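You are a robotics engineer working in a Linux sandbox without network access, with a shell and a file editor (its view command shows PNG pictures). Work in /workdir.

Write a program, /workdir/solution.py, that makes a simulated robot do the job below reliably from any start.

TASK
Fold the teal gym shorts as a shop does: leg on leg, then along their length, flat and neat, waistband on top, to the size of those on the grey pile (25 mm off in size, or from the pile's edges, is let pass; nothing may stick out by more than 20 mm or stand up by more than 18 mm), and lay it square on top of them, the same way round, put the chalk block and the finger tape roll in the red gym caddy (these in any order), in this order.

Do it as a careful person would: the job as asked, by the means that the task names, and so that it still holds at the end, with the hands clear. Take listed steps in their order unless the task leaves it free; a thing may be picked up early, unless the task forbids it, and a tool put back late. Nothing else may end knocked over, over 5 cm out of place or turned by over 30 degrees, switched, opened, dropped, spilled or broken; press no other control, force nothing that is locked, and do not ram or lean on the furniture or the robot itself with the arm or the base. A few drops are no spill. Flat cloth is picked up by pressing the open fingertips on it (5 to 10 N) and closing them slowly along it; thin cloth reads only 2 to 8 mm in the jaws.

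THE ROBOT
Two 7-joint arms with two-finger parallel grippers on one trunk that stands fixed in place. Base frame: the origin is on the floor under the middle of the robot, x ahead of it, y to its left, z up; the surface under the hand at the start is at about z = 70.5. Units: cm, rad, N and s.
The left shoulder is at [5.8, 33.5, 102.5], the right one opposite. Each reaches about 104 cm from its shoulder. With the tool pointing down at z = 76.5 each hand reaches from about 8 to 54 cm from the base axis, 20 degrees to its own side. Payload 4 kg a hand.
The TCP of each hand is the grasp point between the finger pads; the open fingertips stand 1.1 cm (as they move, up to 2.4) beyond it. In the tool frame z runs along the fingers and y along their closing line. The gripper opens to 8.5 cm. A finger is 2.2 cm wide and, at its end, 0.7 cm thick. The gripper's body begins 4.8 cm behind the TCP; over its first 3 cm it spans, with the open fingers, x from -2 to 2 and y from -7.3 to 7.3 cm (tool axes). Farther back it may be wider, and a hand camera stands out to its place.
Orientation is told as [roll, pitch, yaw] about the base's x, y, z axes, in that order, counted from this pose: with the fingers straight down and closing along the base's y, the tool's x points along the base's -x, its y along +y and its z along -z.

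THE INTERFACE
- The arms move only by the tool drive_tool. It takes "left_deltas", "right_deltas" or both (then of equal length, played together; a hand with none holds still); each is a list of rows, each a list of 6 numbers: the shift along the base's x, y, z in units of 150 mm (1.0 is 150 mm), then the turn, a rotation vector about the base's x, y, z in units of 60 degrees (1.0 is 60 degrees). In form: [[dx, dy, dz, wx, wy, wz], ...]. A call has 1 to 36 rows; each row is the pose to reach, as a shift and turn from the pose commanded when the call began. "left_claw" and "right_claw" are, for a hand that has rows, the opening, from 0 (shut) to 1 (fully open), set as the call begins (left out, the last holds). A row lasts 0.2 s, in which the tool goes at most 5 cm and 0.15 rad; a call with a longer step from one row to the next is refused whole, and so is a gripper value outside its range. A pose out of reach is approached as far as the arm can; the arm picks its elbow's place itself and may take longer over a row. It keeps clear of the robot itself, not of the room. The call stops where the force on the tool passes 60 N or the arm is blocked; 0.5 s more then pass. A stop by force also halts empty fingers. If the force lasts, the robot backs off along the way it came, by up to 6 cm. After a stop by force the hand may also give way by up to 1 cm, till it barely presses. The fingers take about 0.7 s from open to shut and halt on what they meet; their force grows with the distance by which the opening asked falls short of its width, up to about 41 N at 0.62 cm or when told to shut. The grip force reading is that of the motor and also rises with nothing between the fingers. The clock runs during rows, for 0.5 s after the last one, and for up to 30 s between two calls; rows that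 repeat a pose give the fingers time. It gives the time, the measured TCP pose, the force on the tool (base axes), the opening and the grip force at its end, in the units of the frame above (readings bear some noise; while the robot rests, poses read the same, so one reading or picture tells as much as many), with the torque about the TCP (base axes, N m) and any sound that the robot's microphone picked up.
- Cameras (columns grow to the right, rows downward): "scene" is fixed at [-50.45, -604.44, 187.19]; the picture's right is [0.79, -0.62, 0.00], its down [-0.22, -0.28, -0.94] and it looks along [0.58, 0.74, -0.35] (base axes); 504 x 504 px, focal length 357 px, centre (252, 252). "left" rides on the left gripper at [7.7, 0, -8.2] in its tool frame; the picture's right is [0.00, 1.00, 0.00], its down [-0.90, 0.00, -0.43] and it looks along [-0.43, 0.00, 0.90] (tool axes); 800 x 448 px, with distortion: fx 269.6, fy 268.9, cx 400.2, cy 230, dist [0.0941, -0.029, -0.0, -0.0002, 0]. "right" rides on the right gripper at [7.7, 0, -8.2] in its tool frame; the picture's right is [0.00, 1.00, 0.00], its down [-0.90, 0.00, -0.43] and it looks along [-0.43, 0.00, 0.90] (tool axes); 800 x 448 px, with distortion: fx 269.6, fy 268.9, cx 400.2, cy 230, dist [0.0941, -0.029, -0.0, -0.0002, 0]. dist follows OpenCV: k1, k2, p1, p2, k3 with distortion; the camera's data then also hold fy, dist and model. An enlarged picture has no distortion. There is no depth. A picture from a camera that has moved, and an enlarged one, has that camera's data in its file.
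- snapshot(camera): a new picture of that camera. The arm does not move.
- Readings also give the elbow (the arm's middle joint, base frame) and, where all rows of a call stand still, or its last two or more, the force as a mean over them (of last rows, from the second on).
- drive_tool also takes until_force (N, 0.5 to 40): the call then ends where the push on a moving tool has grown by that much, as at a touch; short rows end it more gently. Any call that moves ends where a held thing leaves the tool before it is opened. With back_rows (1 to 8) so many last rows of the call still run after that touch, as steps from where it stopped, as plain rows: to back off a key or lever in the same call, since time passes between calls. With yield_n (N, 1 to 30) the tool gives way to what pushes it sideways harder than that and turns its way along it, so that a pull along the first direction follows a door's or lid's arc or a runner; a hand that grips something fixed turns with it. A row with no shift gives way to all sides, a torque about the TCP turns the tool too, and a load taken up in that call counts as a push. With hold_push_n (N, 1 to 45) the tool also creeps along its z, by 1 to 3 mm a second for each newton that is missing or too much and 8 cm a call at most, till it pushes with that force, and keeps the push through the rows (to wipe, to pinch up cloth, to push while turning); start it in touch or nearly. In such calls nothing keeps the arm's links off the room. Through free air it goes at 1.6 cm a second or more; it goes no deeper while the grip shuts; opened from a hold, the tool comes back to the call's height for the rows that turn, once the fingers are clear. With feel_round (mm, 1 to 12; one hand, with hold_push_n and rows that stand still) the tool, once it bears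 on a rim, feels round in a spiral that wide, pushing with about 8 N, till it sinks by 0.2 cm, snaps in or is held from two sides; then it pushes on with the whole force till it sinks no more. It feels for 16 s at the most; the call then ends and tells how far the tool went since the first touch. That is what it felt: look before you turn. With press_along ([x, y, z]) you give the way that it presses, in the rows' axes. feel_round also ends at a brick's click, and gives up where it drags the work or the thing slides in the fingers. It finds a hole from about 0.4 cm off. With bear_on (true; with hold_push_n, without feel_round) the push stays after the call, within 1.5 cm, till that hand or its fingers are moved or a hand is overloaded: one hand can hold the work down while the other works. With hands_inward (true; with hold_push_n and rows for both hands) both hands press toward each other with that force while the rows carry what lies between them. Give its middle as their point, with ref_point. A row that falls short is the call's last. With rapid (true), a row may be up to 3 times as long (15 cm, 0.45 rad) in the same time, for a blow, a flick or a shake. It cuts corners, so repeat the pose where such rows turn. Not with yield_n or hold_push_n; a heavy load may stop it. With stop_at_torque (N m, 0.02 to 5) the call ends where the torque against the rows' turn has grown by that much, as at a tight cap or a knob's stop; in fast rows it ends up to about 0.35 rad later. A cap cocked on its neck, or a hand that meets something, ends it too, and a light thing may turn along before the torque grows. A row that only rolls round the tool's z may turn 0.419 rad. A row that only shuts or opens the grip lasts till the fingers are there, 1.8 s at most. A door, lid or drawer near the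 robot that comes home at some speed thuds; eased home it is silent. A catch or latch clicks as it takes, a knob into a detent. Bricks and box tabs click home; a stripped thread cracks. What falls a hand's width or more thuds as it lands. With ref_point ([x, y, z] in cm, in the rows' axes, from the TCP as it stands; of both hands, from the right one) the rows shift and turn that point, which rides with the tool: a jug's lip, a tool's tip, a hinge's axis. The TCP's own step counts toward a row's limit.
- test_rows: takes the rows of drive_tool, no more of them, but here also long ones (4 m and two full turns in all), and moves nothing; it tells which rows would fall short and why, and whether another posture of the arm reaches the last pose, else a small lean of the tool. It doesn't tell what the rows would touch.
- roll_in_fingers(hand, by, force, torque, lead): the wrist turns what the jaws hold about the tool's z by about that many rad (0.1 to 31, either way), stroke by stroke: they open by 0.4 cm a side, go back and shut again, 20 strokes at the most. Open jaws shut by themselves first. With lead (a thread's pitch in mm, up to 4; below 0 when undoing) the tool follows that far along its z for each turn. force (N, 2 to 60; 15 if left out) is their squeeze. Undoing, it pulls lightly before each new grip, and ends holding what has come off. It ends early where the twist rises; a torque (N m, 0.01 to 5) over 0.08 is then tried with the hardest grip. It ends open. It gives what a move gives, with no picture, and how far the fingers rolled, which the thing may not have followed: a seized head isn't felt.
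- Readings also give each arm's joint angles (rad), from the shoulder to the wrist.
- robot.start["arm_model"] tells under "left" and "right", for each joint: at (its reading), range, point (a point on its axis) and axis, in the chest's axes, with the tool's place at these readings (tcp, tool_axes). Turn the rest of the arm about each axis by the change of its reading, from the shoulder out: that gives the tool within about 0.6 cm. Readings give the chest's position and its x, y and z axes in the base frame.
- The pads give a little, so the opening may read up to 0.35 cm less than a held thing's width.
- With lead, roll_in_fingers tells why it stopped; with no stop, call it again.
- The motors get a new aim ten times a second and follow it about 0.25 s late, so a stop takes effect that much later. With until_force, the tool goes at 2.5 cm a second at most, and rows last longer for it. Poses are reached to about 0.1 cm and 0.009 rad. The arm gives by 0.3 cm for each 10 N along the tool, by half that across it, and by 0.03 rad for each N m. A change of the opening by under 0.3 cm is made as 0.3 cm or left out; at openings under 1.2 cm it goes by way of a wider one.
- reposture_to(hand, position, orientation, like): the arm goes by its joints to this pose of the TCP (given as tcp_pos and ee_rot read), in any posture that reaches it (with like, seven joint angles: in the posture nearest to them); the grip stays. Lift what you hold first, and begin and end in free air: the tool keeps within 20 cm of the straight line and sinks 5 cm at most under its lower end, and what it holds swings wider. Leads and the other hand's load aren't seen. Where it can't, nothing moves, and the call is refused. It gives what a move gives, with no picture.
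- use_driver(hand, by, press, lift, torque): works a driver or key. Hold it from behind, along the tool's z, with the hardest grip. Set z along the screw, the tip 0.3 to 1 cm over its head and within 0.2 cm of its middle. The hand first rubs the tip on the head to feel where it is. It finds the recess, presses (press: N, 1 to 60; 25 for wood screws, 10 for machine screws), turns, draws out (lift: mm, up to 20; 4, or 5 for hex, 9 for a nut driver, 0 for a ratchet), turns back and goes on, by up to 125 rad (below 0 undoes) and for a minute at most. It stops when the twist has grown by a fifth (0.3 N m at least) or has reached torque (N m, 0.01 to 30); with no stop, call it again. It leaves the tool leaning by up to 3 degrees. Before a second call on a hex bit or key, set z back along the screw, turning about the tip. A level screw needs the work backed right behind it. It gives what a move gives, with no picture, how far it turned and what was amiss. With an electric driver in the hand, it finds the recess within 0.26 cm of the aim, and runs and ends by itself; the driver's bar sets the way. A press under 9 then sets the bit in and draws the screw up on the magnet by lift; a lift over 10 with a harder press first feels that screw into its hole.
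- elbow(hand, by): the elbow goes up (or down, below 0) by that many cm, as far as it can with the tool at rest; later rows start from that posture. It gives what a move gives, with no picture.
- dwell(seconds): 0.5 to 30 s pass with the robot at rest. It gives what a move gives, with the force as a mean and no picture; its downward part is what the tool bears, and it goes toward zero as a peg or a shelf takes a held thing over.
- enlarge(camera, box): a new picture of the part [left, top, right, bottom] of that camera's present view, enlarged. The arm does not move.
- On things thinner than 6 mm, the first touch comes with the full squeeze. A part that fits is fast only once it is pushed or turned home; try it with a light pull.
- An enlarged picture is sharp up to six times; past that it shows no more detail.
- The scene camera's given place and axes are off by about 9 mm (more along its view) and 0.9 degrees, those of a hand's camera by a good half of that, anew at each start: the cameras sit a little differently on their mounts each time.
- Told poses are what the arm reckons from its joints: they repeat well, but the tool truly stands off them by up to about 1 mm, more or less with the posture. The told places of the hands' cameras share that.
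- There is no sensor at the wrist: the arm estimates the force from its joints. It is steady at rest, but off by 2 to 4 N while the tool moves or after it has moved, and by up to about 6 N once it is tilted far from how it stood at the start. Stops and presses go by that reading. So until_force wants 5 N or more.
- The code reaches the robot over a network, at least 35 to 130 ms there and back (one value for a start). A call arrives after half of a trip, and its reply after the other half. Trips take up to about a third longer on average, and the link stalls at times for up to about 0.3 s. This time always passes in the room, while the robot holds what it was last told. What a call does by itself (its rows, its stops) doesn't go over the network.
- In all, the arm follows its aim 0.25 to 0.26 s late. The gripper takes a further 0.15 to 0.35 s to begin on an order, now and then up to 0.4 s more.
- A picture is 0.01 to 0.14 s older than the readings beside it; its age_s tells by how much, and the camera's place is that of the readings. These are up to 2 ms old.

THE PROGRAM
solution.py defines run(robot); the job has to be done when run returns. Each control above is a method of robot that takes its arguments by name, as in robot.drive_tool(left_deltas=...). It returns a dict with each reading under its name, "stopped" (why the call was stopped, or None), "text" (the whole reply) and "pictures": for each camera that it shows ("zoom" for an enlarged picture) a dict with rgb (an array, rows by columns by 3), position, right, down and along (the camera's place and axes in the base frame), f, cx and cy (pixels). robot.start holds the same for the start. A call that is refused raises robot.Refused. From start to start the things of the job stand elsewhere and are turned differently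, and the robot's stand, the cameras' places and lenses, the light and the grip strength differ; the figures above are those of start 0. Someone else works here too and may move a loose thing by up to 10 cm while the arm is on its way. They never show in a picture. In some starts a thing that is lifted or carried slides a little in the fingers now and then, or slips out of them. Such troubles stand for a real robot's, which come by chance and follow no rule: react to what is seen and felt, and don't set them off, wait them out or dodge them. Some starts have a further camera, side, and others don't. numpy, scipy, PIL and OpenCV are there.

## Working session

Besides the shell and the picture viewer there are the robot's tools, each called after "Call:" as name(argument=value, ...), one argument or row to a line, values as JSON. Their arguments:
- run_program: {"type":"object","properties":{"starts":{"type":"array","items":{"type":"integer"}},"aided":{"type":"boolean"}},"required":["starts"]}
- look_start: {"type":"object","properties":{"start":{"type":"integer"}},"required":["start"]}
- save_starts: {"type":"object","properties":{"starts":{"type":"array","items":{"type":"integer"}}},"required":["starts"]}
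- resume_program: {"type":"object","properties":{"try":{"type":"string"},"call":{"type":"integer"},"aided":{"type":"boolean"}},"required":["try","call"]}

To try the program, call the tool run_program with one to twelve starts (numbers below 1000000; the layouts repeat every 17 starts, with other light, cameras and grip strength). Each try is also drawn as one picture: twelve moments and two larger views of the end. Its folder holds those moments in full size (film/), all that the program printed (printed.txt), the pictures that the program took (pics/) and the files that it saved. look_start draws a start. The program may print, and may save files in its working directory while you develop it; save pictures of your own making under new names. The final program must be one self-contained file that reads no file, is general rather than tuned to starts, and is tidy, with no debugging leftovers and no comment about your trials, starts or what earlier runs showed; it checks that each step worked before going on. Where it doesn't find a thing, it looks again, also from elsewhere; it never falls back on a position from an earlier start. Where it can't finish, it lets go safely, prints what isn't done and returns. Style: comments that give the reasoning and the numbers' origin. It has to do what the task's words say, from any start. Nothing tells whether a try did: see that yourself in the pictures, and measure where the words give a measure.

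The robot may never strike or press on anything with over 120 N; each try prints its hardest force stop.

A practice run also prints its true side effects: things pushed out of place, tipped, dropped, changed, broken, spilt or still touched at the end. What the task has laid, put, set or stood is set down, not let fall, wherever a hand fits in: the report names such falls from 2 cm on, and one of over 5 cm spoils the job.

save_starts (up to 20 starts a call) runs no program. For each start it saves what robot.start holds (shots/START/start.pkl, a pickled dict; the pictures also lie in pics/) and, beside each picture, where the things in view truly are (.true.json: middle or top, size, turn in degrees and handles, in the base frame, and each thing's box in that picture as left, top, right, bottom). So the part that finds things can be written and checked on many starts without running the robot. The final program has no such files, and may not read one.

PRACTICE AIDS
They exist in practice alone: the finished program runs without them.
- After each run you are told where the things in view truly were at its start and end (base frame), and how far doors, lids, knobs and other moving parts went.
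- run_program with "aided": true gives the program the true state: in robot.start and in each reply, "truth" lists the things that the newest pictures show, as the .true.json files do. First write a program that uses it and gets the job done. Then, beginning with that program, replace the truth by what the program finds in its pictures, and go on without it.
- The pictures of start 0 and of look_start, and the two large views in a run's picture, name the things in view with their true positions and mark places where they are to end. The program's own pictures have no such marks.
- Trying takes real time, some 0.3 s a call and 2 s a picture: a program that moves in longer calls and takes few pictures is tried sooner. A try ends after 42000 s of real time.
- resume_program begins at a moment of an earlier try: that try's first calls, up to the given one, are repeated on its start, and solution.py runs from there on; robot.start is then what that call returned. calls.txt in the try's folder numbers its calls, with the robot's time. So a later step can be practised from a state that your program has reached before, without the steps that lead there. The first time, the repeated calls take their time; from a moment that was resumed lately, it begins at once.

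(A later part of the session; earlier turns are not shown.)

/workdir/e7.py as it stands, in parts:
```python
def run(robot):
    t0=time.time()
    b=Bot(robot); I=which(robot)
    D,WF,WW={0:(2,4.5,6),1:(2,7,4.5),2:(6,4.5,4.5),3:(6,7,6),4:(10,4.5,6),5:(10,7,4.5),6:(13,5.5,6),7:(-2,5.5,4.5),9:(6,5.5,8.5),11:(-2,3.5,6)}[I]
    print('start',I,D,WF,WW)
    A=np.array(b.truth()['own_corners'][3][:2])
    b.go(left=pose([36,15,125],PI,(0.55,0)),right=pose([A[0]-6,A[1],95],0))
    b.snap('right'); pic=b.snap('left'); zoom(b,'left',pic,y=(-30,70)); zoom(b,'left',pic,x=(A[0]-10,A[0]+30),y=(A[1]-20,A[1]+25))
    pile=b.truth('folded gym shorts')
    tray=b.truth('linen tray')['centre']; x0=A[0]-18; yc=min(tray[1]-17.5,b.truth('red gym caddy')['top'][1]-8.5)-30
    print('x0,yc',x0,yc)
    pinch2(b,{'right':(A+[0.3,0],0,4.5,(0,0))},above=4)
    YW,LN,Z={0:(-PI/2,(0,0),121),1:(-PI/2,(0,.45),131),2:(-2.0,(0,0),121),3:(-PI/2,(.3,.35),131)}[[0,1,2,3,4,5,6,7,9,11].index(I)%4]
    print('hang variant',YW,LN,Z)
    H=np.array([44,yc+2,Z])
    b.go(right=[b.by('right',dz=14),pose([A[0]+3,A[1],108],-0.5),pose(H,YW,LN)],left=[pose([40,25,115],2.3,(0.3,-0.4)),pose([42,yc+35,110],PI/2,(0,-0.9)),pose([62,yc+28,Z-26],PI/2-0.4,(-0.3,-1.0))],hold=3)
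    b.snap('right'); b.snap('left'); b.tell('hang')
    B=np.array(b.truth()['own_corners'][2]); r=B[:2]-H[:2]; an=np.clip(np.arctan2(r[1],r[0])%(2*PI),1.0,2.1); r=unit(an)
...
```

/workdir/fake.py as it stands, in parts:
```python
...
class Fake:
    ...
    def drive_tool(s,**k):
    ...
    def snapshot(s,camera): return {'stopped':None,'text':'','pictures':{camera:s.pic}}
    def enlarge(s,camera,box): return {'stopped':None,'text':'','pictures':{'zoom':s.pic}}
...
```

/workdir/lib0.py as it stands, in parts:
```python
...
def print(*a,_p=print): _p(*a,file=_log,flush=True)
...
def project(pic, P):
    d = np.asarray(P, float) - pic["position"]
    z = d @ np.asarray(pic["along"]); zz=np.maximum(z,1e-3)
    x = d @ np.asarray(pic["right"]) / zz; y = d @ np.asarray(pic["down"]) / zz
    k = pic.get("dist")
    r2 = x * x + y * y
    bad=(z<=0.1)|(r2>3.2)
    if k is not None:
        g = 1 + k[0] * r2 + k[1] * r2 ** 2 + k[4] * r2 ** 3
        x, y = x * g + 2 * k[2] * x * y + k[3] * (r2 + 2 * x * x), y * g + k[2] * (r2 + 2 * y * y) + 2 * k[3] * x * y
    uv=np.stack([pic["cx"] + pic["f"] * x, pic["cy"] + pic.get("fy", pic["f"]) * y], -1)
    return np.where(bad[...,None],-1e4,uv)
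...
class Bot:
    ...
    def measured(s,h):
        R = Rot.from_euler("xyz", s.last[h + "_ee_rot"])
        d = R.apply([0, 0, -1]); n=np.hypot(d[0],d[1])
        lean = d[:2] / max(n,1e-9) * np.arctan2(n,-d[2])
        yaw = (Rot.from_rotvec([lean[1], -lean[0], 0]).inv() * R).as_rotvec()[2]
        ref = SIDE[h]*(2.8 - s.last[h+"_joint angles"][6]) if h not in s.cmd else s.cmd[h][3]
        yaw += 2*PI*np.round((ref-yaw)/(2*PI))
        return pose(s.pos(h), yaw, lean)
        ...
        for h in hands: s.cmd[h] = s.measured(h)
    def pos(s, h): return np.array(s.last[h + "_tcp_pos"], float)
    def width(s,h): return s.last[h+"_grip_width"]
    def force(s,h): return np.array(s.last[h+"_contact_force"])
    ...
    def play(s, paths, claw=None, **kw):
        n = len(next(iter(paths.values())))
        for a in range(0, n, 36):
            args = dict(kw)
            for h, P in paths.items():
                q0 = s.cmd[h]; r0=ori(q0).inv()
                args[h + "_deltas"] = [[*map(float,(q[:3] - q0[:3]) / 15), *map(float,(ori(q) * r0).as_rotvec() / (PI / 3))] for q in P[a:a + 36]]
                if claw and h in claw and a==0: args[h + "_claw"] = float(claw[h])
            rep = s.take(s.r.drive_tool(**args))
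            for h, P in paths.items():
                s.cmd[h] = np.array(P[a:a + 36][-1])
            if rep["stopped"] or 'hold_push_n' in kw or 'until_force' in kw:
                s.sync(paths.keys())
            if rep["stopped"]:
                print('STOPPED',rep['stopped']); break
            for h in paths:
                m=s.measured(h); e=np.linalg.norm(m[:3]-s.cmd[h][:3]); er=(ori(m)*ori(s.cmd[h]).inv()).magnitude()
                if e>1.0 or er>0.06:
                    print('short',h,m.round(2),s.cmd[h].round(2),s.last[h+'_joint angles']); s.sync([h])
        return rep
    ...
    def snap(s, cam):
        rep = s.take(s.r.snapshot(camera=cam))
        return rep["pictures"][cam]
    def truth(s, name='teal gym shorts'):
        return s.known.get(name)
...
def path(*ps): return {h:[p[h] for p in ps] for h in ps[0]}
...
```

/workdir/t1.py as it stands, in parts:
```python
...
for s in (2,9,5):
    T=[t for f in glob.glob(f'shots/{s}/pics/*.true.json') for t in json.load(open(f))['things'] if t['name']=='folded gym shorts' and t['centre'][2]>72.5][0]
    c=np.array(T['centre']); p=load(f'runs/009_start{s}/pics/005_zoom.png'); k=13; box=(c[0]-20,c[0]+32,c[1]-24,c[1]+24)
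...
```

View /workdir/tmp/a.png

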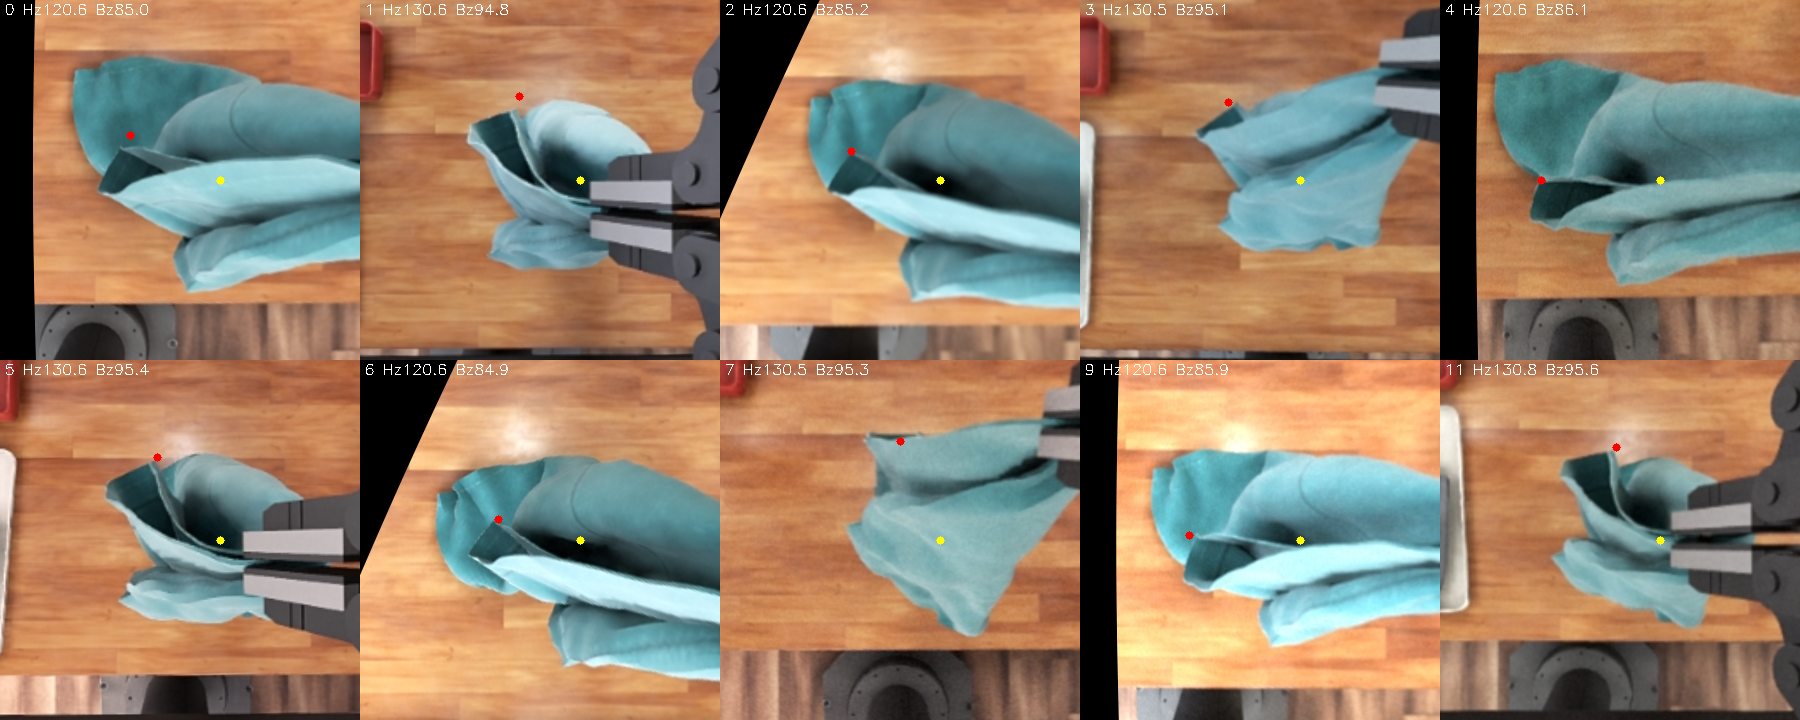

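```bash
mkdir -p /workdir/src && cd /workdir && cat > src/p1_core.py <<'E'
"""Fold the teal shorts onto the grey pile, then put the chalk and the tape in the caddy.

The heap is lifted by one corner of its waist, the other hand takes the second corner in the air, and
the shorts are drawn out flat on the table. Lifted by their middle line they fall leg on leg; lifted
again across their length they fall in two and are laid on the pile, waistband on top.

Units: cm, rad, N. A pose is [x, y, z, yaw, lean_x, lean_y], where the lean is the angle by which the
fingers point away from straight down. At yaw 0 the jaws close along y and the camera faces away from
the robot.
"""
import itertools

import cv2
import numpy as np
from scipy import ndimage
from scipy.optimize import least_squares
from scipy.spatial.transform import Rotation

PI = np.pi
HANDS = ("left", "right")
SIDE = {"left": 1, "right": -1}
SHOULDER = {hand: np.array([5.8, 33.5 * SIDE[hand], 102.5]) for hand in HANDS}
TABLE = 70.5
OPEN = 8.5                          # the jaws' widest opening
WRIST = 31.0                        # from the TCP back to the wrist, by the arm model
REACH = (33.0, 69.0)                # shoulder to wrist, with the elbow neither shut nor straight
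WORK_AREA = (10, 100, -60, 80)      # x from, x to, y from, y to: all that the hands can reach


class Failed(Exception):
    """A step could not be done."""


# ---------------------------------------------------------------------------------------- geometry

def unit(angle):
    return np.array([np.cos(angle), np.sin(angle)])


def bearing(vector):
    return np.arctan2(vector[1], vector[0])


def length(vector):
    return np.linalg.norm(vector, axis=-1)


def nearest_turn(angle, wanted, period):
    """The angle plus whole periods that lies nearest to the wanted one."""
    return angle + period * np.round((wanted - angle) / period)


def rotation(pose):
    return Rotation.from_rotvec([pose[5], -pose[4], 0]) * Rotation.from_rotvec([0, 0, pose[3]])


def finger_axis(lean):
    angle = length(lean)
    return np.array([*(np.asarray(lean) * np.sinc(angle / PI)), -np.cos(angle)])


def least_lean(hand, point, along=None):
    """The smallest lean, along the given line or the arm's own, that brings a point into easy reach."""
    point = np.asarray(point, float)
    along = (point - SHOULDER[hand])[:2] if along is None else np.asarray(along, float)
    along = along / length(along)

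    def cost(angle):
        span = length(point - WRIST * finger_axis(along * angle) - SHOULDER[hand])
        return max(REACH[0] - span, span - REACH[1], 0) + abs(angle)

    return along * min(np.arange(-40, 41) * 0.02, key=cost)


def tcp_pose(hand, point, yaw, lean=None):
    lean = least_lean(hand, point) if lean is None else lean
    return np.array([*point, yaw, *lean], float)


def tip_length(opening):
    """How far the fingertips stand beyond the TCP: 2.4 shut, 1.1 open, on the arc of their linkage."""
    return 2.4 - 1.3 * (opening / OPEN) ** 3


def tip_pose(hand, point, yaw, lean=None, opening=0.0):
    """The pose that puts the middle between the fingertips at the point."""
    point = np.asarray(point, float)
    lean = least_lean(hand, point + [0, 0, tip_length(opening)]) if lean is None else lean
    return tcp_pose(hand, point - finger_axis(lean) * tip_length(opening), yaw, lean)


def shifted(pose, dx=0.0, dy=0.0, dz=0.0):
    return pose + [dx, dy, dz, 0, 0, 0]


class View:
    """A picture with its camera; mount is the camera's own shift and turn off its told place."""

    def __init__(self, picture, mount):
        self.picture = picture
        self.rgb = np.ascontiguousarray(picture["rgb"])
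        told = np.array([picture["right"], picture["down"], picture["along"]], float).T
        self.axes = told @ Rotation.from_rotvec(mount[3:]).as_matrix()
        self.place = np.asarray(picture["position"], float) + told @ mount[:3]
        self.focal = np.array([picture["f"], picture.get("fy", picture["f"])])
        self.centre = np.array([picture["cx"], picture["cy"]])
        dist = picture.get("dist")
        self.k1, self.k2 = (0.0, 0.0) if dist is None else dist[:2]

    def spread(self, flat):
        """The lens's radial factor; its tangential part is under a tenth of a pixel."""
        r2 = np.minimum((flat ** 2).sum(-1, keepdims=True), 3.2)
        return 1 + self.k1 * r2 + self.k2 * r2 ** 2

    def pixels(self, points):
        local = (np.asarray(points, float) - self.place) @ self.axes
        flat = local[..., :2] / np.maximum(local[..., 2:], 1e-3)
        return np.clip(self.centre + self.focal * flat * self.spread(flat), -1e4, 1e4)

    def rays(self, pixels):
        flat = bent = (np.asarray(pixels, float) - self.centre) / self.focal
        for _ in range(6):
            flat = bent / self.spread(flat)
        return np.concatenate([flat, np.ones_like(flat[..., :1])], -1) @ self.axes.T

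    def on_level(self, pixels, z):
        rays = self.rays(pixels)
        return self.place[:2] + rays[..., :2] * (z - self.place[2]) / rays[..., 2:]


class Plan:
    """A view redrawn from straight above, true to scale for whatever lies at height z."""

    def __init__(self, view, z, area=WORK_AREA, scale=5):
        self.view, self.z, self.scale = view, z, scale
        self.corner = np.array([area[1], area[3]], float)
        rows, cols = int((area[1] - area[0]) * scale), int((area[3] - area[2]) * scale)
        self.xy = self.place(np.dstack(np.meshgrid(np.arange(cols), np.arange(rows))))
        source = view.pixels(np.dstack([self.xy, np.full((rows, cols), z)])).astype(np.float32)
        self.rgb = cv2.remap(view.rgb, source, None, cv2.INTER_LINEAR)
        self.seen = ((source >= 0) & (source <= np.array(view.rgb.shape[1::-1]) - 1)).all(-1)

    def place(self, pixels):
        return self.corner - np.asarray(pixels, float)[..., ::-1] / self.scale

    def covers(self, mask, xy):
        cell = np.round((self.corner - xy) * self.scale).astype(int)
        cell = np.clip(cell, 0, np.array(mask.shape) - 1)
        return mask[cell[..., 0], cell[..., 1]]

    def outlines(self, mask):
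        """(area, outline) of each patch of the mask, the largest first."""
        found = cv2.findContours(mask.astype(np.uint8), cv2.RETR_EXTERNAL, cv2.CHAIN_APPROX_NONE)[0]
        patches = [(cv2.contourArea(c) / self.scale ** 2, self.place(c[:, 0])) for c in found]
        return sorted(patches, key=lambda patch: -patch[0])


def around(xy, reach):
    return xy[0] - reach, xy[0] + reach, xy[1] - reach, xy[1] + reach


class Box:
    """A rectangle on the table; `ahead` is its axis that lies nearest to +x, `left` the other one."""

    def __init__(self, points, turn=None):
        points = np.asarray(points, np.float32)
        if turn is None:
            turn = nearest_turn(np.radians(cv2.minAreaRect(points)[2]), 0, PI / 2)
        self.turn, self.ahead, self.left = turn, unit(turn), unit(turn + PI / 2)
        axes = np.array([self.ahead, self.left])
        low, high = (points @ axes.T).min(0), (points @ axes.T).max(0)
        self.centre, self.size = (low + high) / 2 @ axes, high - low

    def at(self, ahead, left):
        return self.centre + self.ahead * ahead + self.left * left


# -------------------------------------------------------------------------------------------- arms

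class Arms:
    """Moves both hands through poses and keeps their latest readings."""

    def __init__(self, robot):
        self.robot = robot
        self.readings = dict(robot.start)
        self.mount = {hand: np.zeros(6) for hand in HANDS}
        # The last joint tells which whole turn of the yaw the wrist is wound to.
        self.pose = {hand: self.read_pose(hand, SIDE[hand] * (PI - self.joints(hand)[6])) for hand in HANDS}

    def joints(self, hand):
        return self.readings[hand + "_joint angles"]

    def opening(self, hand):
        return self.readings[hand + "_grip_width"]

    def tips(self, hand):
        pose = self.pose[hand]
        return pose[:3] + finger_axis(pose[4:]) * tip_length(self.opening(hand))

    def read_pose(self, hand, about_yaw):
        turn = Rotation.from_euler("xyz", self.readings[hand + "_ee_rot"])
        axis = turn.apply([0, 0, -1])
        lean = unit(bearing(axis)) * np.arctan2(length(axis[:2]), -axis[2])
        yaw = (rotation([0, 0, 0, 0, *lean]).inv() * turn).as_rotvec()[2]
        return np.array([*self.readings[hand + "_tcp_pos"], nearest_turn(yaw, about_yaw, 2 * PI), *lean])

    def play(self, paths, jaws, **options):
        """Drives the rows, 36 to a call. Returns why they were stopped, or None."""
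        for first in range(0, len(next(iter(paths.values()))), 36):
            call = {hand + "_claw": float(np.clip(width / OPEN, 0, 1)) for hand, width in jaws.items()}
            rows = {hand: path[first:first + 36] for hand, path in paths.items()}
            for hand, poses in rows.items():
                now = self.pose[hand]
                back = rotation(now).inv()
                call[hand + "_deltas"] = [
                    np.r_[(pose - now)[:3] / 15, (rotation(pose) * back).as_rotvec() / (PI / 3)].tolist()
                    for pose in poses]
            reply = self.robot.drive_tool(**call, **options)
            self.readings.update(reply)
            for hand, poses in rows.items():
                self.pose[hand] = self.read_pose(hand, (self.pose[hand][3] + poses[-1][3]) / 2)
            if reply["stopped"]:
                return reply["stopped"]
            if any(length((self.pose[hand] - poses[-1])[:3]) > 6 for hand, poses in rows.items()):
                return None if "hold_push_n" in options else "out of reach"
            jaws = {}
        return None

    def move(self, *waypoints, step=4.5, rest=0, jaws=None, **options):
        """Goes in straight lines through the waypoints, each a dict of poses by hand."""
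        at = {hand: self.pose[hand] for point in waypoints for hand in point}
        paths = {hand: [] for hand in at}
        for point in waypoints:
            ways = {hand: point.get(hand, at[hand]) - at[hand] for hand in at}
            # A row may go 5 cm and turn 0.15 rad.
            rows = max(max(length(way[:3]) / step, (abs(way[3]) + length(way[4:])) / 0.14, 1)
                       for way in ways.values())
            rows = int(np.ceil(rows))
            for hand, way in ways.items():
                paths[hand] += [at[hand] + way * (row + 1) / rows for row in range(rows)]
                at[hand] = paths[hand][-1]
        return self.play({hand: path + path[-1:] * rest for hand, path in paths.items()}, jaws or {}, **options)

    def go(self, *waypoints, **options):
        """A move through free air, which has to arrive."""
        stopped = self.move(*waypoints, **options)
        if stopped:
            raise Failed("an arm was stopped on its way (%s)" % stopped)

    def raised(self, dz, hands=HANDS):
        return {hand: shifted(self.pose[hand], dz=dz) for hand in hands}

    def set_jaws(self, jaws, rows=1, **options):
        self.play({hand: [self.pose[hand]] * rows for hand in jaws}, jaws, **options)

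    def unwind(self, hand):
        """Takes an arm whose joints have wandered back to its plain elbow-up posture."""
        joints, pose = self.joints(hand), self.pose[hand]
        if abs(joints[0]) < 1.7 and abs(joints[2]) < 1.5 and joints[1] > -0.2:
            return
        outward = bearing(pose[:3] - SHOULDER[hand])
        last = nearest_turn(PI + SIDE[hand] * (outward - pose[3]), 0, 2 * PI)
        plain = [-SIDE[hand] * outward, 0.45, 0, 1.5, 0, 1.2, np.clip(last, -3, 3)]
        try:
            self.readings.update(self.robot.reposture_to(
                hand=hand, position=self.readings[hand + "_tcp_pos"],
                orientation=self.readings[hand + "_ee_rot"], like=[float(angle) for angle in plain]))
        except self.robot.Refused:
            return
        self.pose[hand] = self.read_pose(hand, pose[3])

    def look(self, hand):
        return View(self.robot.snapshot(camera=hand)["pictures"][hand], self.mount[hand])

    def look_closer(self, hand, view, area, z):
        """An enlarged picture of that part of the table in the hand's present view."""
        pixels = view.pixels([[x, y, z] for x in area[:2] for y in area[2:]])
        size = np.array(view.rgb.shape[1::-1])
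        low = np.clip(pixels.min(0), 0, size - 40)
        high = np.clip(pixels.max(0), low + 39, size - 1)
        reply = self.robot.enlarge(camera=hand, box=[int(edge) for edge in (*low, *high)])
        return View(reply["pictures"]["zoom"], self.mount[hand])
E
cat > src/p2_see.py <<'E'


# ------------------------------------------------------------------------------------------ seeing

def channels(rgb, blur=0.8):
    return np.moveaxis(cv2.GaussianBlur(rgb.astype(np.float32), (0, 0), blur), -1, 0)


def hue_and_saturation(rgb):
    """Hue in degrees from -180 to 180, with red at 0, and saturation from 0 to 1."""
    hsv = cv2.cvtColor(cv2.GaussianBlur(rgb.astype(np.float32), (0, 0), 0.8), cv2.COLOR_RGB2HSV)
    return (hsv[..., 0] + 180) % 360 - 180, hsv[..., 1]


def is_wood(rgb):
    hue, saturation = hue_and_saturation(rgb)
    return (hue > 10) & (hue < 50) & (saturation > 0.25)


def is_teal(rgb):
    """Green and blue both well over red, which holds from the lit faces down into the folds."""
    red, green, blue = channels(rgb)
    return (green > 1.15 * red + 6) & (blue > 1.1 * red + 4) & (green > 0.78 * blue)


def grain_matches(one, other, half=18, search=14):
    """Pixels in two plans' views that show the same spots of the table's grain."""
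    greys = []
    for plan in (one, other):
        grey = np.log(plan.rgb.astype(np.float32).sum(-1) + 30)
        greys.append(cv2.GaussianBlur(grey, (0, 0), 1.0) - cv2.GaussianBlur(grey, (0, 0), 6.0))
    wide = half + search
    bare = ndimage.uniform_filter((is_wood(one.rgb) & is_wood(other.rgb)).astype(np.float32), 2 * wide) > 0.97
    found = []
    for row, col in itertools.product(*(range(wide, size - wide, half) for size in bare.shape)):
        if not bare[row, col]:
            continue
        score = cv2.matchTemplate(greys[1][row - wide:row + wide + 1, col - wide:col + wide + 1],
                                  greys[0][row - half:row + half + 1, col - half:col + half + 1],
                                  cv2.TM_CCOEFF_NORMED)
        _, best, _, (u, v) = cv2.minMaxLoc(score)
        if best < 0.65 or not (0 < u < 2 * search and 0 < v < 2 * search):
            continue
        before, after = score[[v, v - 1], [u - 1, u]], score[[v, v + 1], [u + 1, u]]
        peak = np.array([u, v]) - search + (after - before) / (2 * (2 * best - before - after) + 1e-6)
        found.append([[col, row], [col, row] + peak])
    found = np.reshape(found, (-1, 2, 2))
    return [plan.view.pixels(np.c_[plan.place(found[:, k]), np.full(len(found), TABLE)])
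            for k, plan in enumerate((one, other))]


def camera_mount(views):
    """The shift and turn of a hand camera that make its views agree on where the table's grain lies."""
    plans = [Plan(view, TABLE) for view in views]
    pairs = [(one.view.picture, other.view.picture, *grain_matches(one, other))
             for one, other in itertools.combinations(plans, 2)]
    likely = np.array([0.4] * 3 + [0.008] * 3)      # the mounts are told to about 5 mm and half a degree

    def misfit(guess):
        mount = guess * likely
        gaps = [View(one, mount).on_level(here, TABLE) - View(other, mount).on_level(there, TABLE)
                for one, other, here, there in pairs]
        return np.r_[np.concatenate(gaps).ravel() / 0.15, guess]     # a match is good to about 1.5 mm

    return least_squares(misfit, np.zeros(6), loss="soft_l1").x * likely
E
cat src/p1_core.py src/p2_see.py > sol.py && cat > tmp/c.py <<'E'
import sys,json,time; sys.path.insert(0,'.')
from sol import *
import subprocess
def load(f):
    f=f.replace('.png','')
    p=json.load(open(f+'.json')); p={k:(np.array(v) if isinstance(v,list) else v) for k,v in p.items()}
    p['rgb']=cv2.imread(f+'.png')[...,::-1].copy(); return p
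np.set_printoptions(suppress=True,precision=3)
for s in [0,1,2,3,4]:
    fs=[f'runs/009_start{s}/pics/000_left.png']+subprocess.check_output(['./pk','009',str(s),'2 10 11 19']).decode().split()
    V=[View(load(f),np.zeros(6)) for f in fs]
    t=time.time(); m=camera_mount(V); 
    P=[Plan(View(v.picture,m),TABLE) for v in V]
    out=[]
    for a,b in itertools.combinations(P,2):
        u,v=grain_matches(a,b)
        if len(u):
            e0=length(View(a.view.picture,m*0).on_level(u,TABLE)-View(b.view.picture,m*0).on_level(v,TABLE)); e=length(a.view.on_level(u,TABLE)-b.view.on_level(v,TABLE))
            out.append('%d:%.2f>%.2f'%(len(u),np.median(e0),np.median(e)))
    print(s,m,'%.1fs'%(time.time()-t),out)
E
python3 tmp/c.py
```

```text
0 [-0.375  0.352 -0.916 -0.001 -0.005 -0.003] 1.5s ['33:2.45>0.10', '4:3.78>0.16', '32:2.90>0.07', '28:2.07>0.07', '116:1.38>0.08', '121:0.49>0.09', '60:0.47>0.13', '51:1.51>0.04', '32:1.08>0.17', '23:0.87>0.08']
1 [-0.018 -0.73   0.173  0.005 -0.003 -0.001] 1.7s ['124:2.42>0.07', '64:1.81>0.05', '66:2.80>0.13', '24:2.13>0.09', '112:1.59>0.07', '147:0.22>0.12', '39:0.08>0.12', '58:2.06>0.15', '35:1.56>0.11', '15:0.13>0.17']
2 [ 0.111 -0.008 -0.849  0.006 -0.001  0.001] 1.6s ['130:1.08>0.04', '47:0.74>0.09', '72:1.24>0.08', '35:1.19>0.08', '112:0.43>0.08', '142:0.52>0.07', '42:0.41>0.07', '58:0.86>0.05', '36:0.62>0.04', '14:0.75>0.05']
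3 [-0.078 -0.155  0.176 -0.    -0.003 -0.009] 1.6s ['68:0.78>0.08', '50:0.41>0.07', '30:0.80>0.14', '14:1.04>0.13', '111:0.37>0.04', '127:0.11>0.14', '15:0.35>0.09', '53:0.39>0.14', '27:0.65>0.09', '4:0.28>0.26']
4 [-0.364  0.235 -0.152 -0.008 -0.009 -0.001] 0.2s ['37:2.85>0.06']
```

```bash
cd /workdir && sed -i 's/half=18, search=14/half=18, search=22/' src/p2_see.py && cat >> src/p2_see.py <<'E'


def steadiest(boxes):
    """Of one thing's boxes, found at rising thresholds, the one that changes least with the threshold."""
    if len(boxes) < 3:
        return None
    change = [length(after.size - before.size) for before, after in zip(boxes, boxes[2:])]
    return boxes[1 + int(np.argmin(change))]


def find_pile(view):
    """The grey pile: a colourless patch of a folded garment's size, darker than the tray around it."""
    plan = Plan(view, PILE_TOP - 0.5)
    colourless = (hue_and_saturation(plan.rgb)[1] < 0.35) & plan.seen
    brightness = channels(plan.rgb).mean(0)
    boxes = []
    for limit in range(50, 230, 6):
        mask = cv2.morphologyEx((colourless & (brightness < limit)).astype(np.uint8), cv2.MORPH_OPEN, np.ones((5, 5)))
        for area, outline in plan.outlines(mask):
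            if 450 < area < 900:
                box = Box(outline)
                box.outline = outline
                if box.size.min() > 22 and box.size.max() < 34 and area > 0.75 * box.size.prod():
                    boxes.append(box)
    return steadiest(boxes)


def find_caddy(view):
    """The rim of the caddy: a red rectangle of about 17 by 11 cm."""
    plan = Plan(view, CADDY_RIM)
    hue, saturation = hue_and_saturation(plan.rgb)
    boxes = []
    for limit in range(-2, 16):
        mask = ndimage.binary_opening((hue > -25) & (hue < limit) & (saturation > 0.3), iterations=2)
        for area, outline in plan.outlines(mask):
            if 130 < area < 280:
                box = Box(outline)
                if np.abs(np.sort(box.size) - [11.5, 17.5]).max() < 2.5 and area > 0.8 * box.size.prod():
                    boxes.append(box)
                    break
    return steadiest(boxes)


def find_chalk(view, area):
    """The top of the chalk: a white square of 5 cm with a crisp edge, which glare on the table lacks."""
    plan = Plan(view, TABLE + CHALK_HEIGHT, area, scale=10)
    whiteness = channels(plan.rgb).min(0)
    boxes = []
    for limit in range(110, 252, 5):
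        fits = [(patch / box.size.prod(), box)
                for patch, outline in plan.outlines(ndimage.binary_opening(whiteness > limit, iterations=3))
                if 17 < patch < 42 for box in [Box(outline)] if box.size.min() > 4.2 and box.size.max() < 7.2]
        fill, box = max(fits, key=lambda fit: fit[0], default=(0, None))
        if fill > 0.85:
            boxes.append(box)
    return steadiest(boxes)


def find_tape(view, area):
    """The top of the tape roll: a blue disc of 5 cm."""
    plan = Plan(view, TABLE + TAPE_HEIGHT, area, scale=10)
    red, green, blue = channels(plan.rgb)
    mask = ndimage.binary_closing((blue > 1.35 * red + 8) & (blue > 1.2 * green), iterations=2)
    for patch, outline in plan.outlines(mask):
        box = Box(outline, 0.0)
        if 14 < patch < 36 and box.size.min() > 4.2 and box.size.max() < 7.5:
            return box
    return None


class Cloth:
    """The teal shorts' silhouette, as if it lay at height z."""

    def __init__(self, view, z, area=WORK_AREA, scale=5):
        self.plan = Plan(view, z, area, scale)
        labels, count = ndimage.label(is_teal(self.plan.rgb))
        if not count:
            raise Failed("the teal shorts are not in sight")
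        self.mask = ndimage.binary_fill_holes(labels == 1 + np.argmax(np.bincount(labels.ravel())[1:]))
        self.area, self.outline = self.plan.outlines(self.mask)[0]
        self.points = self.plan.xy[self.mask]
        self.centre = self.points.mean(0)
        self.cut_off = (ndimage.binary_dilation(self.mask, iterations=2) & ~self.plan.seen).any()

    def covers(self, xy):
        return self.plan.covers(self.mask, xy)

    def corners(self, radius=2.0):
        """(openness, tip, inward direction) of the outline's corners; a right angle has openness 0.25."""
        size = int(radius * self.plan.scale)
        disc = np.argwhere(length(np.moveaxis(np.mgrid[-size:size + 1, -size:size + 1], 0, -1)) <= size) - size
        disc = disc / self.plan.scale
        covered = self.covers(self.outline[:, None] + disc)
        openness = covered.mean(1)
        sharpest = openness <= ndimage.minimum_filter1d(openness, 2 * size + 1, mode="wrap")
        found = []
        for k in sorted(np.flatnonzero(sharpest & (openness < 0.42)), key=lambda k: openness[k]):
            if all(length(self.outline[k] - tip) > radius for _, tip, _ in found):
                found.append((openness[k], self.outline[k], unit(bearing(disc[covered[k]].mean(0)))))
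        return found
E
python3 - <<'E'
s=open('src/p1_core.py').read()
s=s.replace('''TABLE = 70.5
''','''TABLE = 70.5
PILE_TOP = TABLE + 3.6              # the tray's floor and two folded shorts
CADDY_FLOOR, CADDY_RIM = TABLE + 0.4, TABLE + 4.5
CHALK_HEIGHT, TAPE_HEIGHT = 3.0, 2.5
''')
open('src/p1_core.py','w').write(s)
E
cat > dv.py <<'E'
"""offline helpers"""
import json,glob,subprocess,re,pickle
from sol import *
np.set_printoptions(suppress=True,precision=2,linewidth=200)
def load(f):
    f=f.replace('.png','')
    p=json.load(open(f+'.json')); p={k:(np.array(v) if isinstance(v,list) else v) for k,v in p.items()}
    p['rgb']=cv2.imread(f+'.png')[...,::-1].copy(); return p
def pk(run,s,idx): return subprocess.check_output(['./pk',run,str(s),idx]).decode().split()
def truth(i):
    T={}
    for f in glob.glob(f'shots/{i%17}/pics/*.true.json'):
        for t in json.load(open(f))['things']:
            if t['name']=='folded gym shorts' and t['centre'][2]<72.5: continue
            T[t['name']]=t
    return T
def px(plan,xy): return np.round((plan.corner-np.asarray(xy)[...,:2])*plan.scale).astype(np.int32)[...,::-1]
def dot(im,plan,xy,c=(255,255,0),r=3): cv2.circle(im,tuple(map(int,px(plan,xy))),r,c,-1)
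def rect(im,plan,b,c=(255,255,0),size=None):
    a,l=(b.size if size is None else np.array(size))/2
    cv2.polylines(im,[np.ascontiguousarray(px(plan,np.array([b.at(a,l),b.at(a,-l),b.at(-a,-l),b.at(-a,l)])))],True,c,1)
def label(im,t,y=14): cv2.putText(im,str(t),(4,y),0,0.5,(0,0,0),3); cv2.putText(im,str(t),(4,y),0,0.5,(255,255,255),1)
def sheet(ims,cols,out='tmp/a.png'):
    H=max(i.shape[0] for i in ims); W=max(i.shape[1] for i in ims)
    ims=[np.pad(i,((0,H-i.shape[0]),(0,W-i.shape[1]),(0,0))) for i in ims]
    while len(ims)%cols: ims.append(ims[0]*0)
    cv2.imwrite(out,np.vstack([np.hstack(ims[a:a+cols]) for a in range(0,len(ims),cols)])[...,::-1])
E
cat src/p1_core.py src/p2_see.py > sol.py && cat > tmp/c.py <<'E'
import sys; sys.path.insert(0,'.')
from dv import *
ims=[]
for s in [0,1,2,3,4,5,6,7,9,11]:
    fs=[f'runs/009_start{s}/pics/000_left.png']+pk('009',s,'2 10 11 19')
    m=camera_mount([View(load(f),np.zeros(6)) for f in fs]); T=truth(s)
    v=View(load(pk('009',s,'3')[0]),m)
    p,c,ch,tp=find_pile(v),find_caddy(v),find_chalk(v,(50,90,20,80)),find_tape(v,(50,90,20,80))
    f=lambda b,n,k='centre',o=90,per=PI:None if b is None else '%s %s %.1f'%(b.centre-T[n][k][:2],b.size,np.degrees(nearest_turn(b.turn-np.radians(T[n]['yaw']+o),0,per)))
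    print(s,'pile',f(p,'folded gym shorts'),'| cad',f(c,'red gym caddy','top'),'| ch',f(ch,'chalk block',per=PI/2),'| tp',f(tp,'finger tape roll'))
    h=View(load(pk('009',s,'1')[0]),np.zeros(6)); cl=Cloth(h,72,scale=8); P=Plan(h,72,around(cl.centre,18),10); im=P.rgb.copy()
    for o,t,d in cl.corners():
        dot(im,P,t); dot(im,P,t+d*1.4,(255,0,0)); cv2.putText(im,'%.2f'%o,tuple(map(int,px(P,t)+5)),0,0.45,(255,255,255),1)
    dot(im,P,T['teal gym shorts']['own_corners'][3],(0,0,255)); label(im,s); ims.append(im)
sheet(ims,5)
E
python3 tmp/c.py
```

```text
0 pile None | cad [-1.  0.] [12.4 17. ] 0.0 | ch [-0.3  -0.12] [5.52 5.44] 0.5 | tp [-0.65 -0.45] [5.7 5.5] -7.0
1 pile [-1.37  0.91] [33.31 31.75] -1.8 | cad [-0.57  0.03] [11.78 17.06] 0.3 | ch [-0.01  0.04] [5.08 5.17] 0.6 | tp [-0.25 -0.45] [5.3 5.7] 7.0
2 pile None | cad [-0.8 -0.2] [12.2 17.2] -1.0 | ch [-0.29 -0.23] [5.31 5.06] 0.4 | tp [-0.45 -0.75] [5.7 5.7] -21.0
3 pile [-2.95 -0.41] [33.92 32.84] -1.2 | cad [-0.7 -0.3] [11.8 17.6] 0.0 | ch [-0.67 -0.74] [5.36 6.86] 1.5 | tp [-0.6  -0.85] [5.4 6.3] 17.0
4 pile None | cad [-1.1  -0.21] [12.37 17.4 ] -0.0 | ch [-0.26 -0.13] [5.04 4.89] -0.6 | tp [-0.7  -0.75] [5.8 5.9] -11.0
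5 pile None | cad [-0.76 -0.14] [12.27 17.78] -0.0 | ch [-0.13  0.08] [5.18 5.03] 0.9 | tp [-0.55 -0.45] [5.7 5.9] 2.0
6 pile [-2.3  0.4] [32.2 32.2] -2.0 | cad [-0.8 -0.1] [11.4 16.8] 0.0 | ch [-0.31 -0.15] [5.3  5.14] -0.9 | tp [-0.65 -0.65] [5.5 5.9] -8.0
7 pile None | cad [-1.01 -0.36] [12.6  17.63] 0.7 | ch [-0.33 -0.22] [5.28 5.04] -0.7 | tp [-0.75 -0.75] [5.9 5.9] 4.0
9 pile None | cad [-0.7 -0.3] [11.8 16.8] 0.0 | ch [-0.2  -0.31] [5.21 5.12] -0.2 | tp [-0.5 -0.8] [5.6 5.8] 0.0
11 pile None | cad [-1.   -0.24] [12.62 17.26] -0.3 | ch [-0.15 -0.17] [5.19 4.94] -0.4 | tp [-0.5 -0.7] [5.8 5.6] 9.0
```

View /workdir/tmp/a.png

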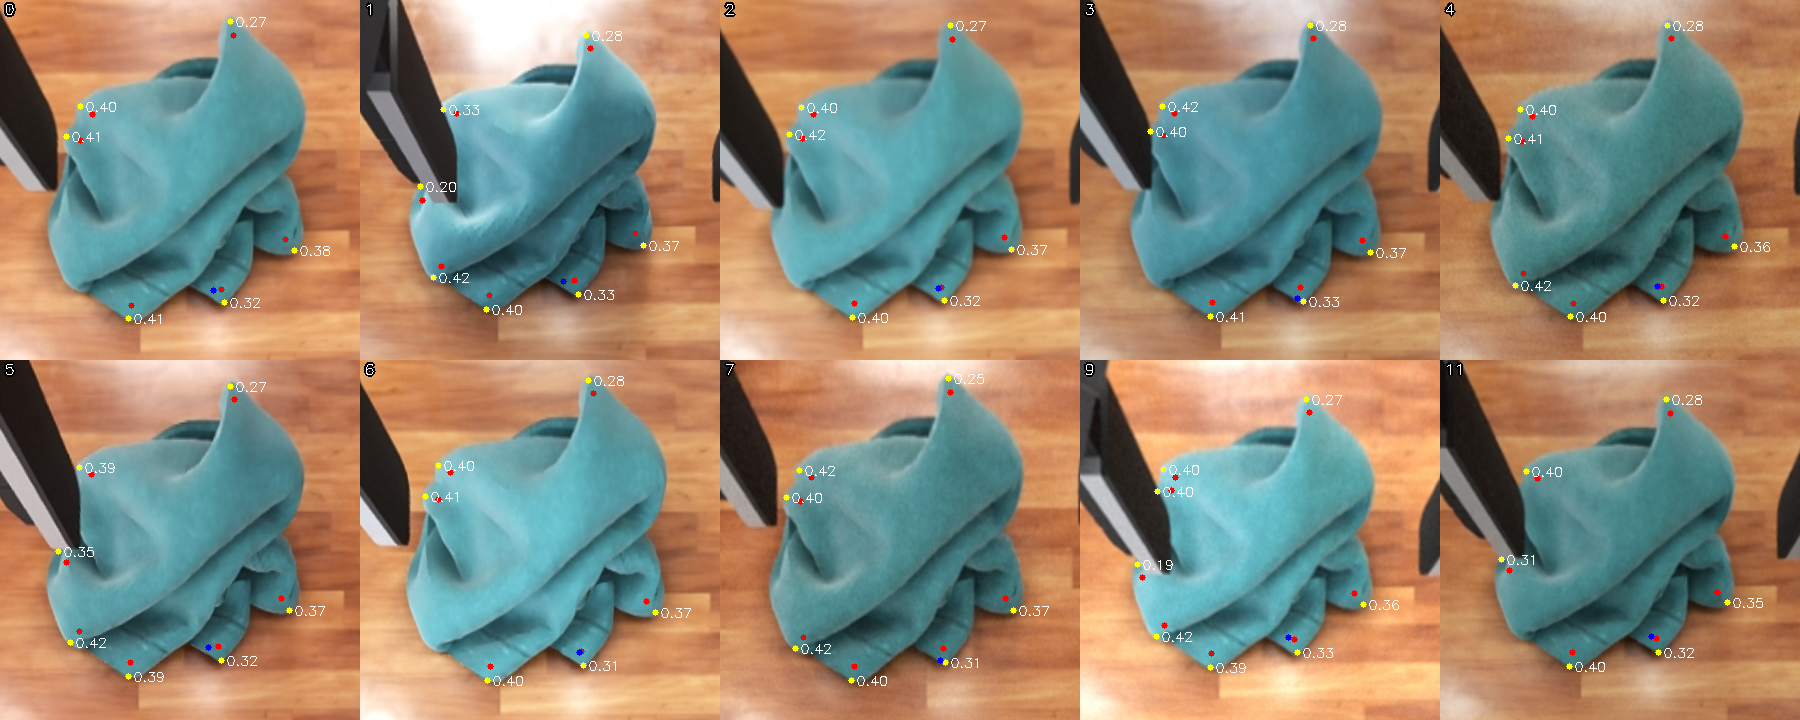

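```bash
cd /workdir && cat > tmp/c.py <<'E'
import sys; sys.path.insert(0,'.')
from dv import *
ims=[];im2=[]
for s in [0,1,3,4,9]:
    T=truth(s)
    v=View(load(pk('009',s,'3')[0]),np.zeros(6))
    P=Plan(v,73.6,around(T['folded gym shorts']['centre'],22),8); ims.append(P.rgb.copy())
    r,g,b=channels(P.rgb); q=np.clip((b/r-0.8)*255/0.5,0,255).astype(np.uint8); im2.append(np.dstack([q]*3))
    print(s,P.rgb[176,176],P.rgb[70,270],P.rgb[176,316])
sheet(ims+im2,5)
E
python3 tmp/c.py
```

```text
0 [143 140 146] [248 233 222] [216 192 178]
1 [122 127 139] [216 217 217] [144  99  66]
3 [149 154 166] [255 255 255] [249 249 243]
4 [133 134 136] [229 224 214] [166 160 146]
9 [146 153 165] [255 255 253] [224 207 193]/workdir/tmp/c.py:8: RuntimeWarning: invalid value encountered in divide
  r,g,b=channels(P.rgb); q=np.clip((b/r-0.8)*255/0.5,0,255).astype(np.uint8); im2.append(np.dstack([q]*3))
/workdir/tmp/c.py:8: RuntimeWarning: invalid value encountered in cast
  r,g,b=channels(P.rgb); q=np.clip((b/r-0.8)*255/0.5,0,255).astype(np.uint8); im2.append(np.dstack([q]*3))
```

View /workdir/tmp/a.png

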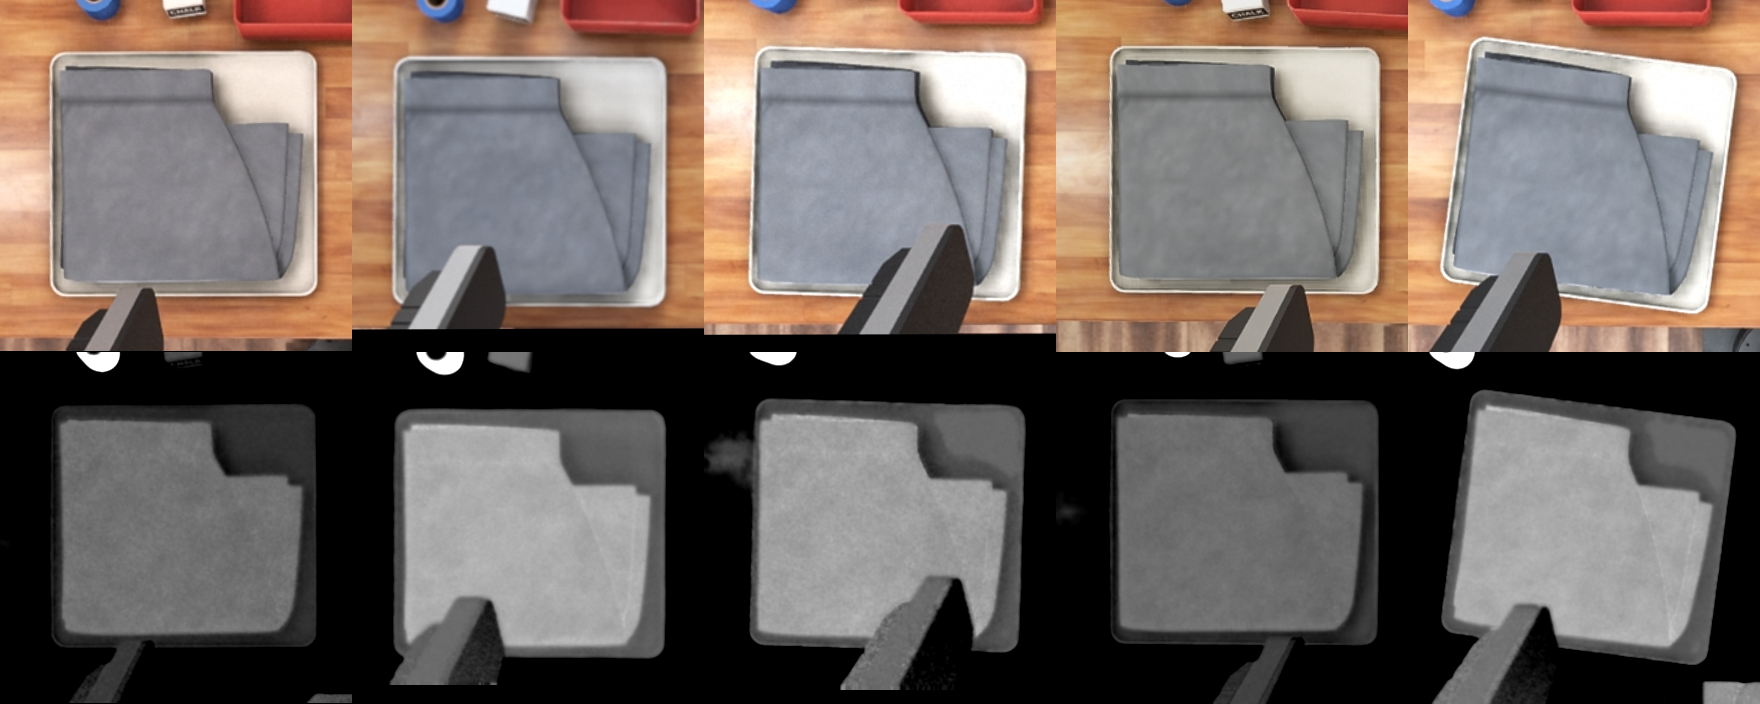

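```bash
cd /workdir && python3 - <<'E'
s=open('src/p2_see.py').read()
a=s.index('def find_pile'); b=s.index('def find_caddy')
s=s[:a]+'''def find_pile(view):
    """The grey pile: a patch of a folded garment's size that is bluer than the tray, in light or shade."""
    plan = Plan(view, PILE_TOP - 0.5)
    red, green, blue = channels(plan.rgb, 1.2)
    blueness = (blue + 5) / (red + 5) * (green < 1.25 * red)
    boxes = []
    for limit in np.arange(0.8, 1.35, 0.01):
        for area, outline in plan.outlines(ndimage.binary_opening(blueness > limit, iterations=3)):
            box = Box(outline)
            if 450 < area < 900 and 23 < box.size.min() and box.size.max() < 32.5 and area > 0.75 * box.size.prod():
                boxes.append(box)
                break
    return steadiest(boxes)


'''+s[b:]
open('src/p2_see.py','w').write(s)
s=open('src/p1_core.py').read()
s=s.replace('''        points = np.asarray(points, np.float32)
        if turn is None:''','''        self.points = points = np.asarray(points, np.float32)
        if turn is None:''')
open('src/p1_core.py','w').write(s)
E
cat src/p1_core.py src/p2_see.py > sol.py && cat > tmp/c.py <<'E'
import sys,time; sys.path.insert(0,'.')
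from dv import *
for s in [0,1,2,3,4,5,6,7,9,11]:
    fs=[f'runs/009_start{s}/pics/000_left.png']+pk('009',s,'2 10 11 19')
    m=camera_mount([View(load(f),np.zeros(6)) for f in fs]); T=truth(s)
    f=lambda b,n,k='centre',o=90,per=PI:None if b is None else '%s %s %.1f'%(b.centre-T[n][k][:2],b.size,np.degrees(nearest_turn(b.turn-np.radians(T[n]['yaw']+o),0,per)))
    t=time.time(); print(s,[f(find_pile(View(load(pk('009',s,k)[0]),m)),'folded gym shorts') for k in ('3','2','11')],'%.1f'%(time.time()-t))
E
python3 tmp/c.py
```

```text
0 ['[-0.3  0.5] [27.  30.4] -2.0', '[-0.3  0.5] [27.  30.4] -2.0', '[-0.3  0.1] [27.4 31.2] -2.0'] 0.8
1 ['[0.02 0.57] [27.73 31.07] -2.4', '[0.2 0.5] [27.6 30.2] -1.0', '[0.1 0.1] [27.8 31. ] -1.0'] 0.8
2 ['[0.11 0.17] [27.63 30.7 ] -0.5', '[0.26 0.19] [27.23 30.32] -0.8', '[ 0.14 -0.25] [27.39 30.98] -1.1'] 0.8
3 ['[ 0.03 -0.03] [27.38 30.5 ] -0.6', '[-0.07  0.01] [27.5  30.55] -0.9', '[-0.08 -0.23] [27.45 30.82] -1.1'] 0.8Traceback (most recent call last):
  File "/workdir/tmp/c.py", line 7, in <module>
    t=time.time(); print(s,[f(find_pile(View(load(pk('009',s,k)[0]),m)),'folded gym shorts') for k in ('3','2','11')],'%.1f'%(time.time()-t))
                                                  ~~~~~~~~~~~~~^^^
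IndexError: list index out of range
```

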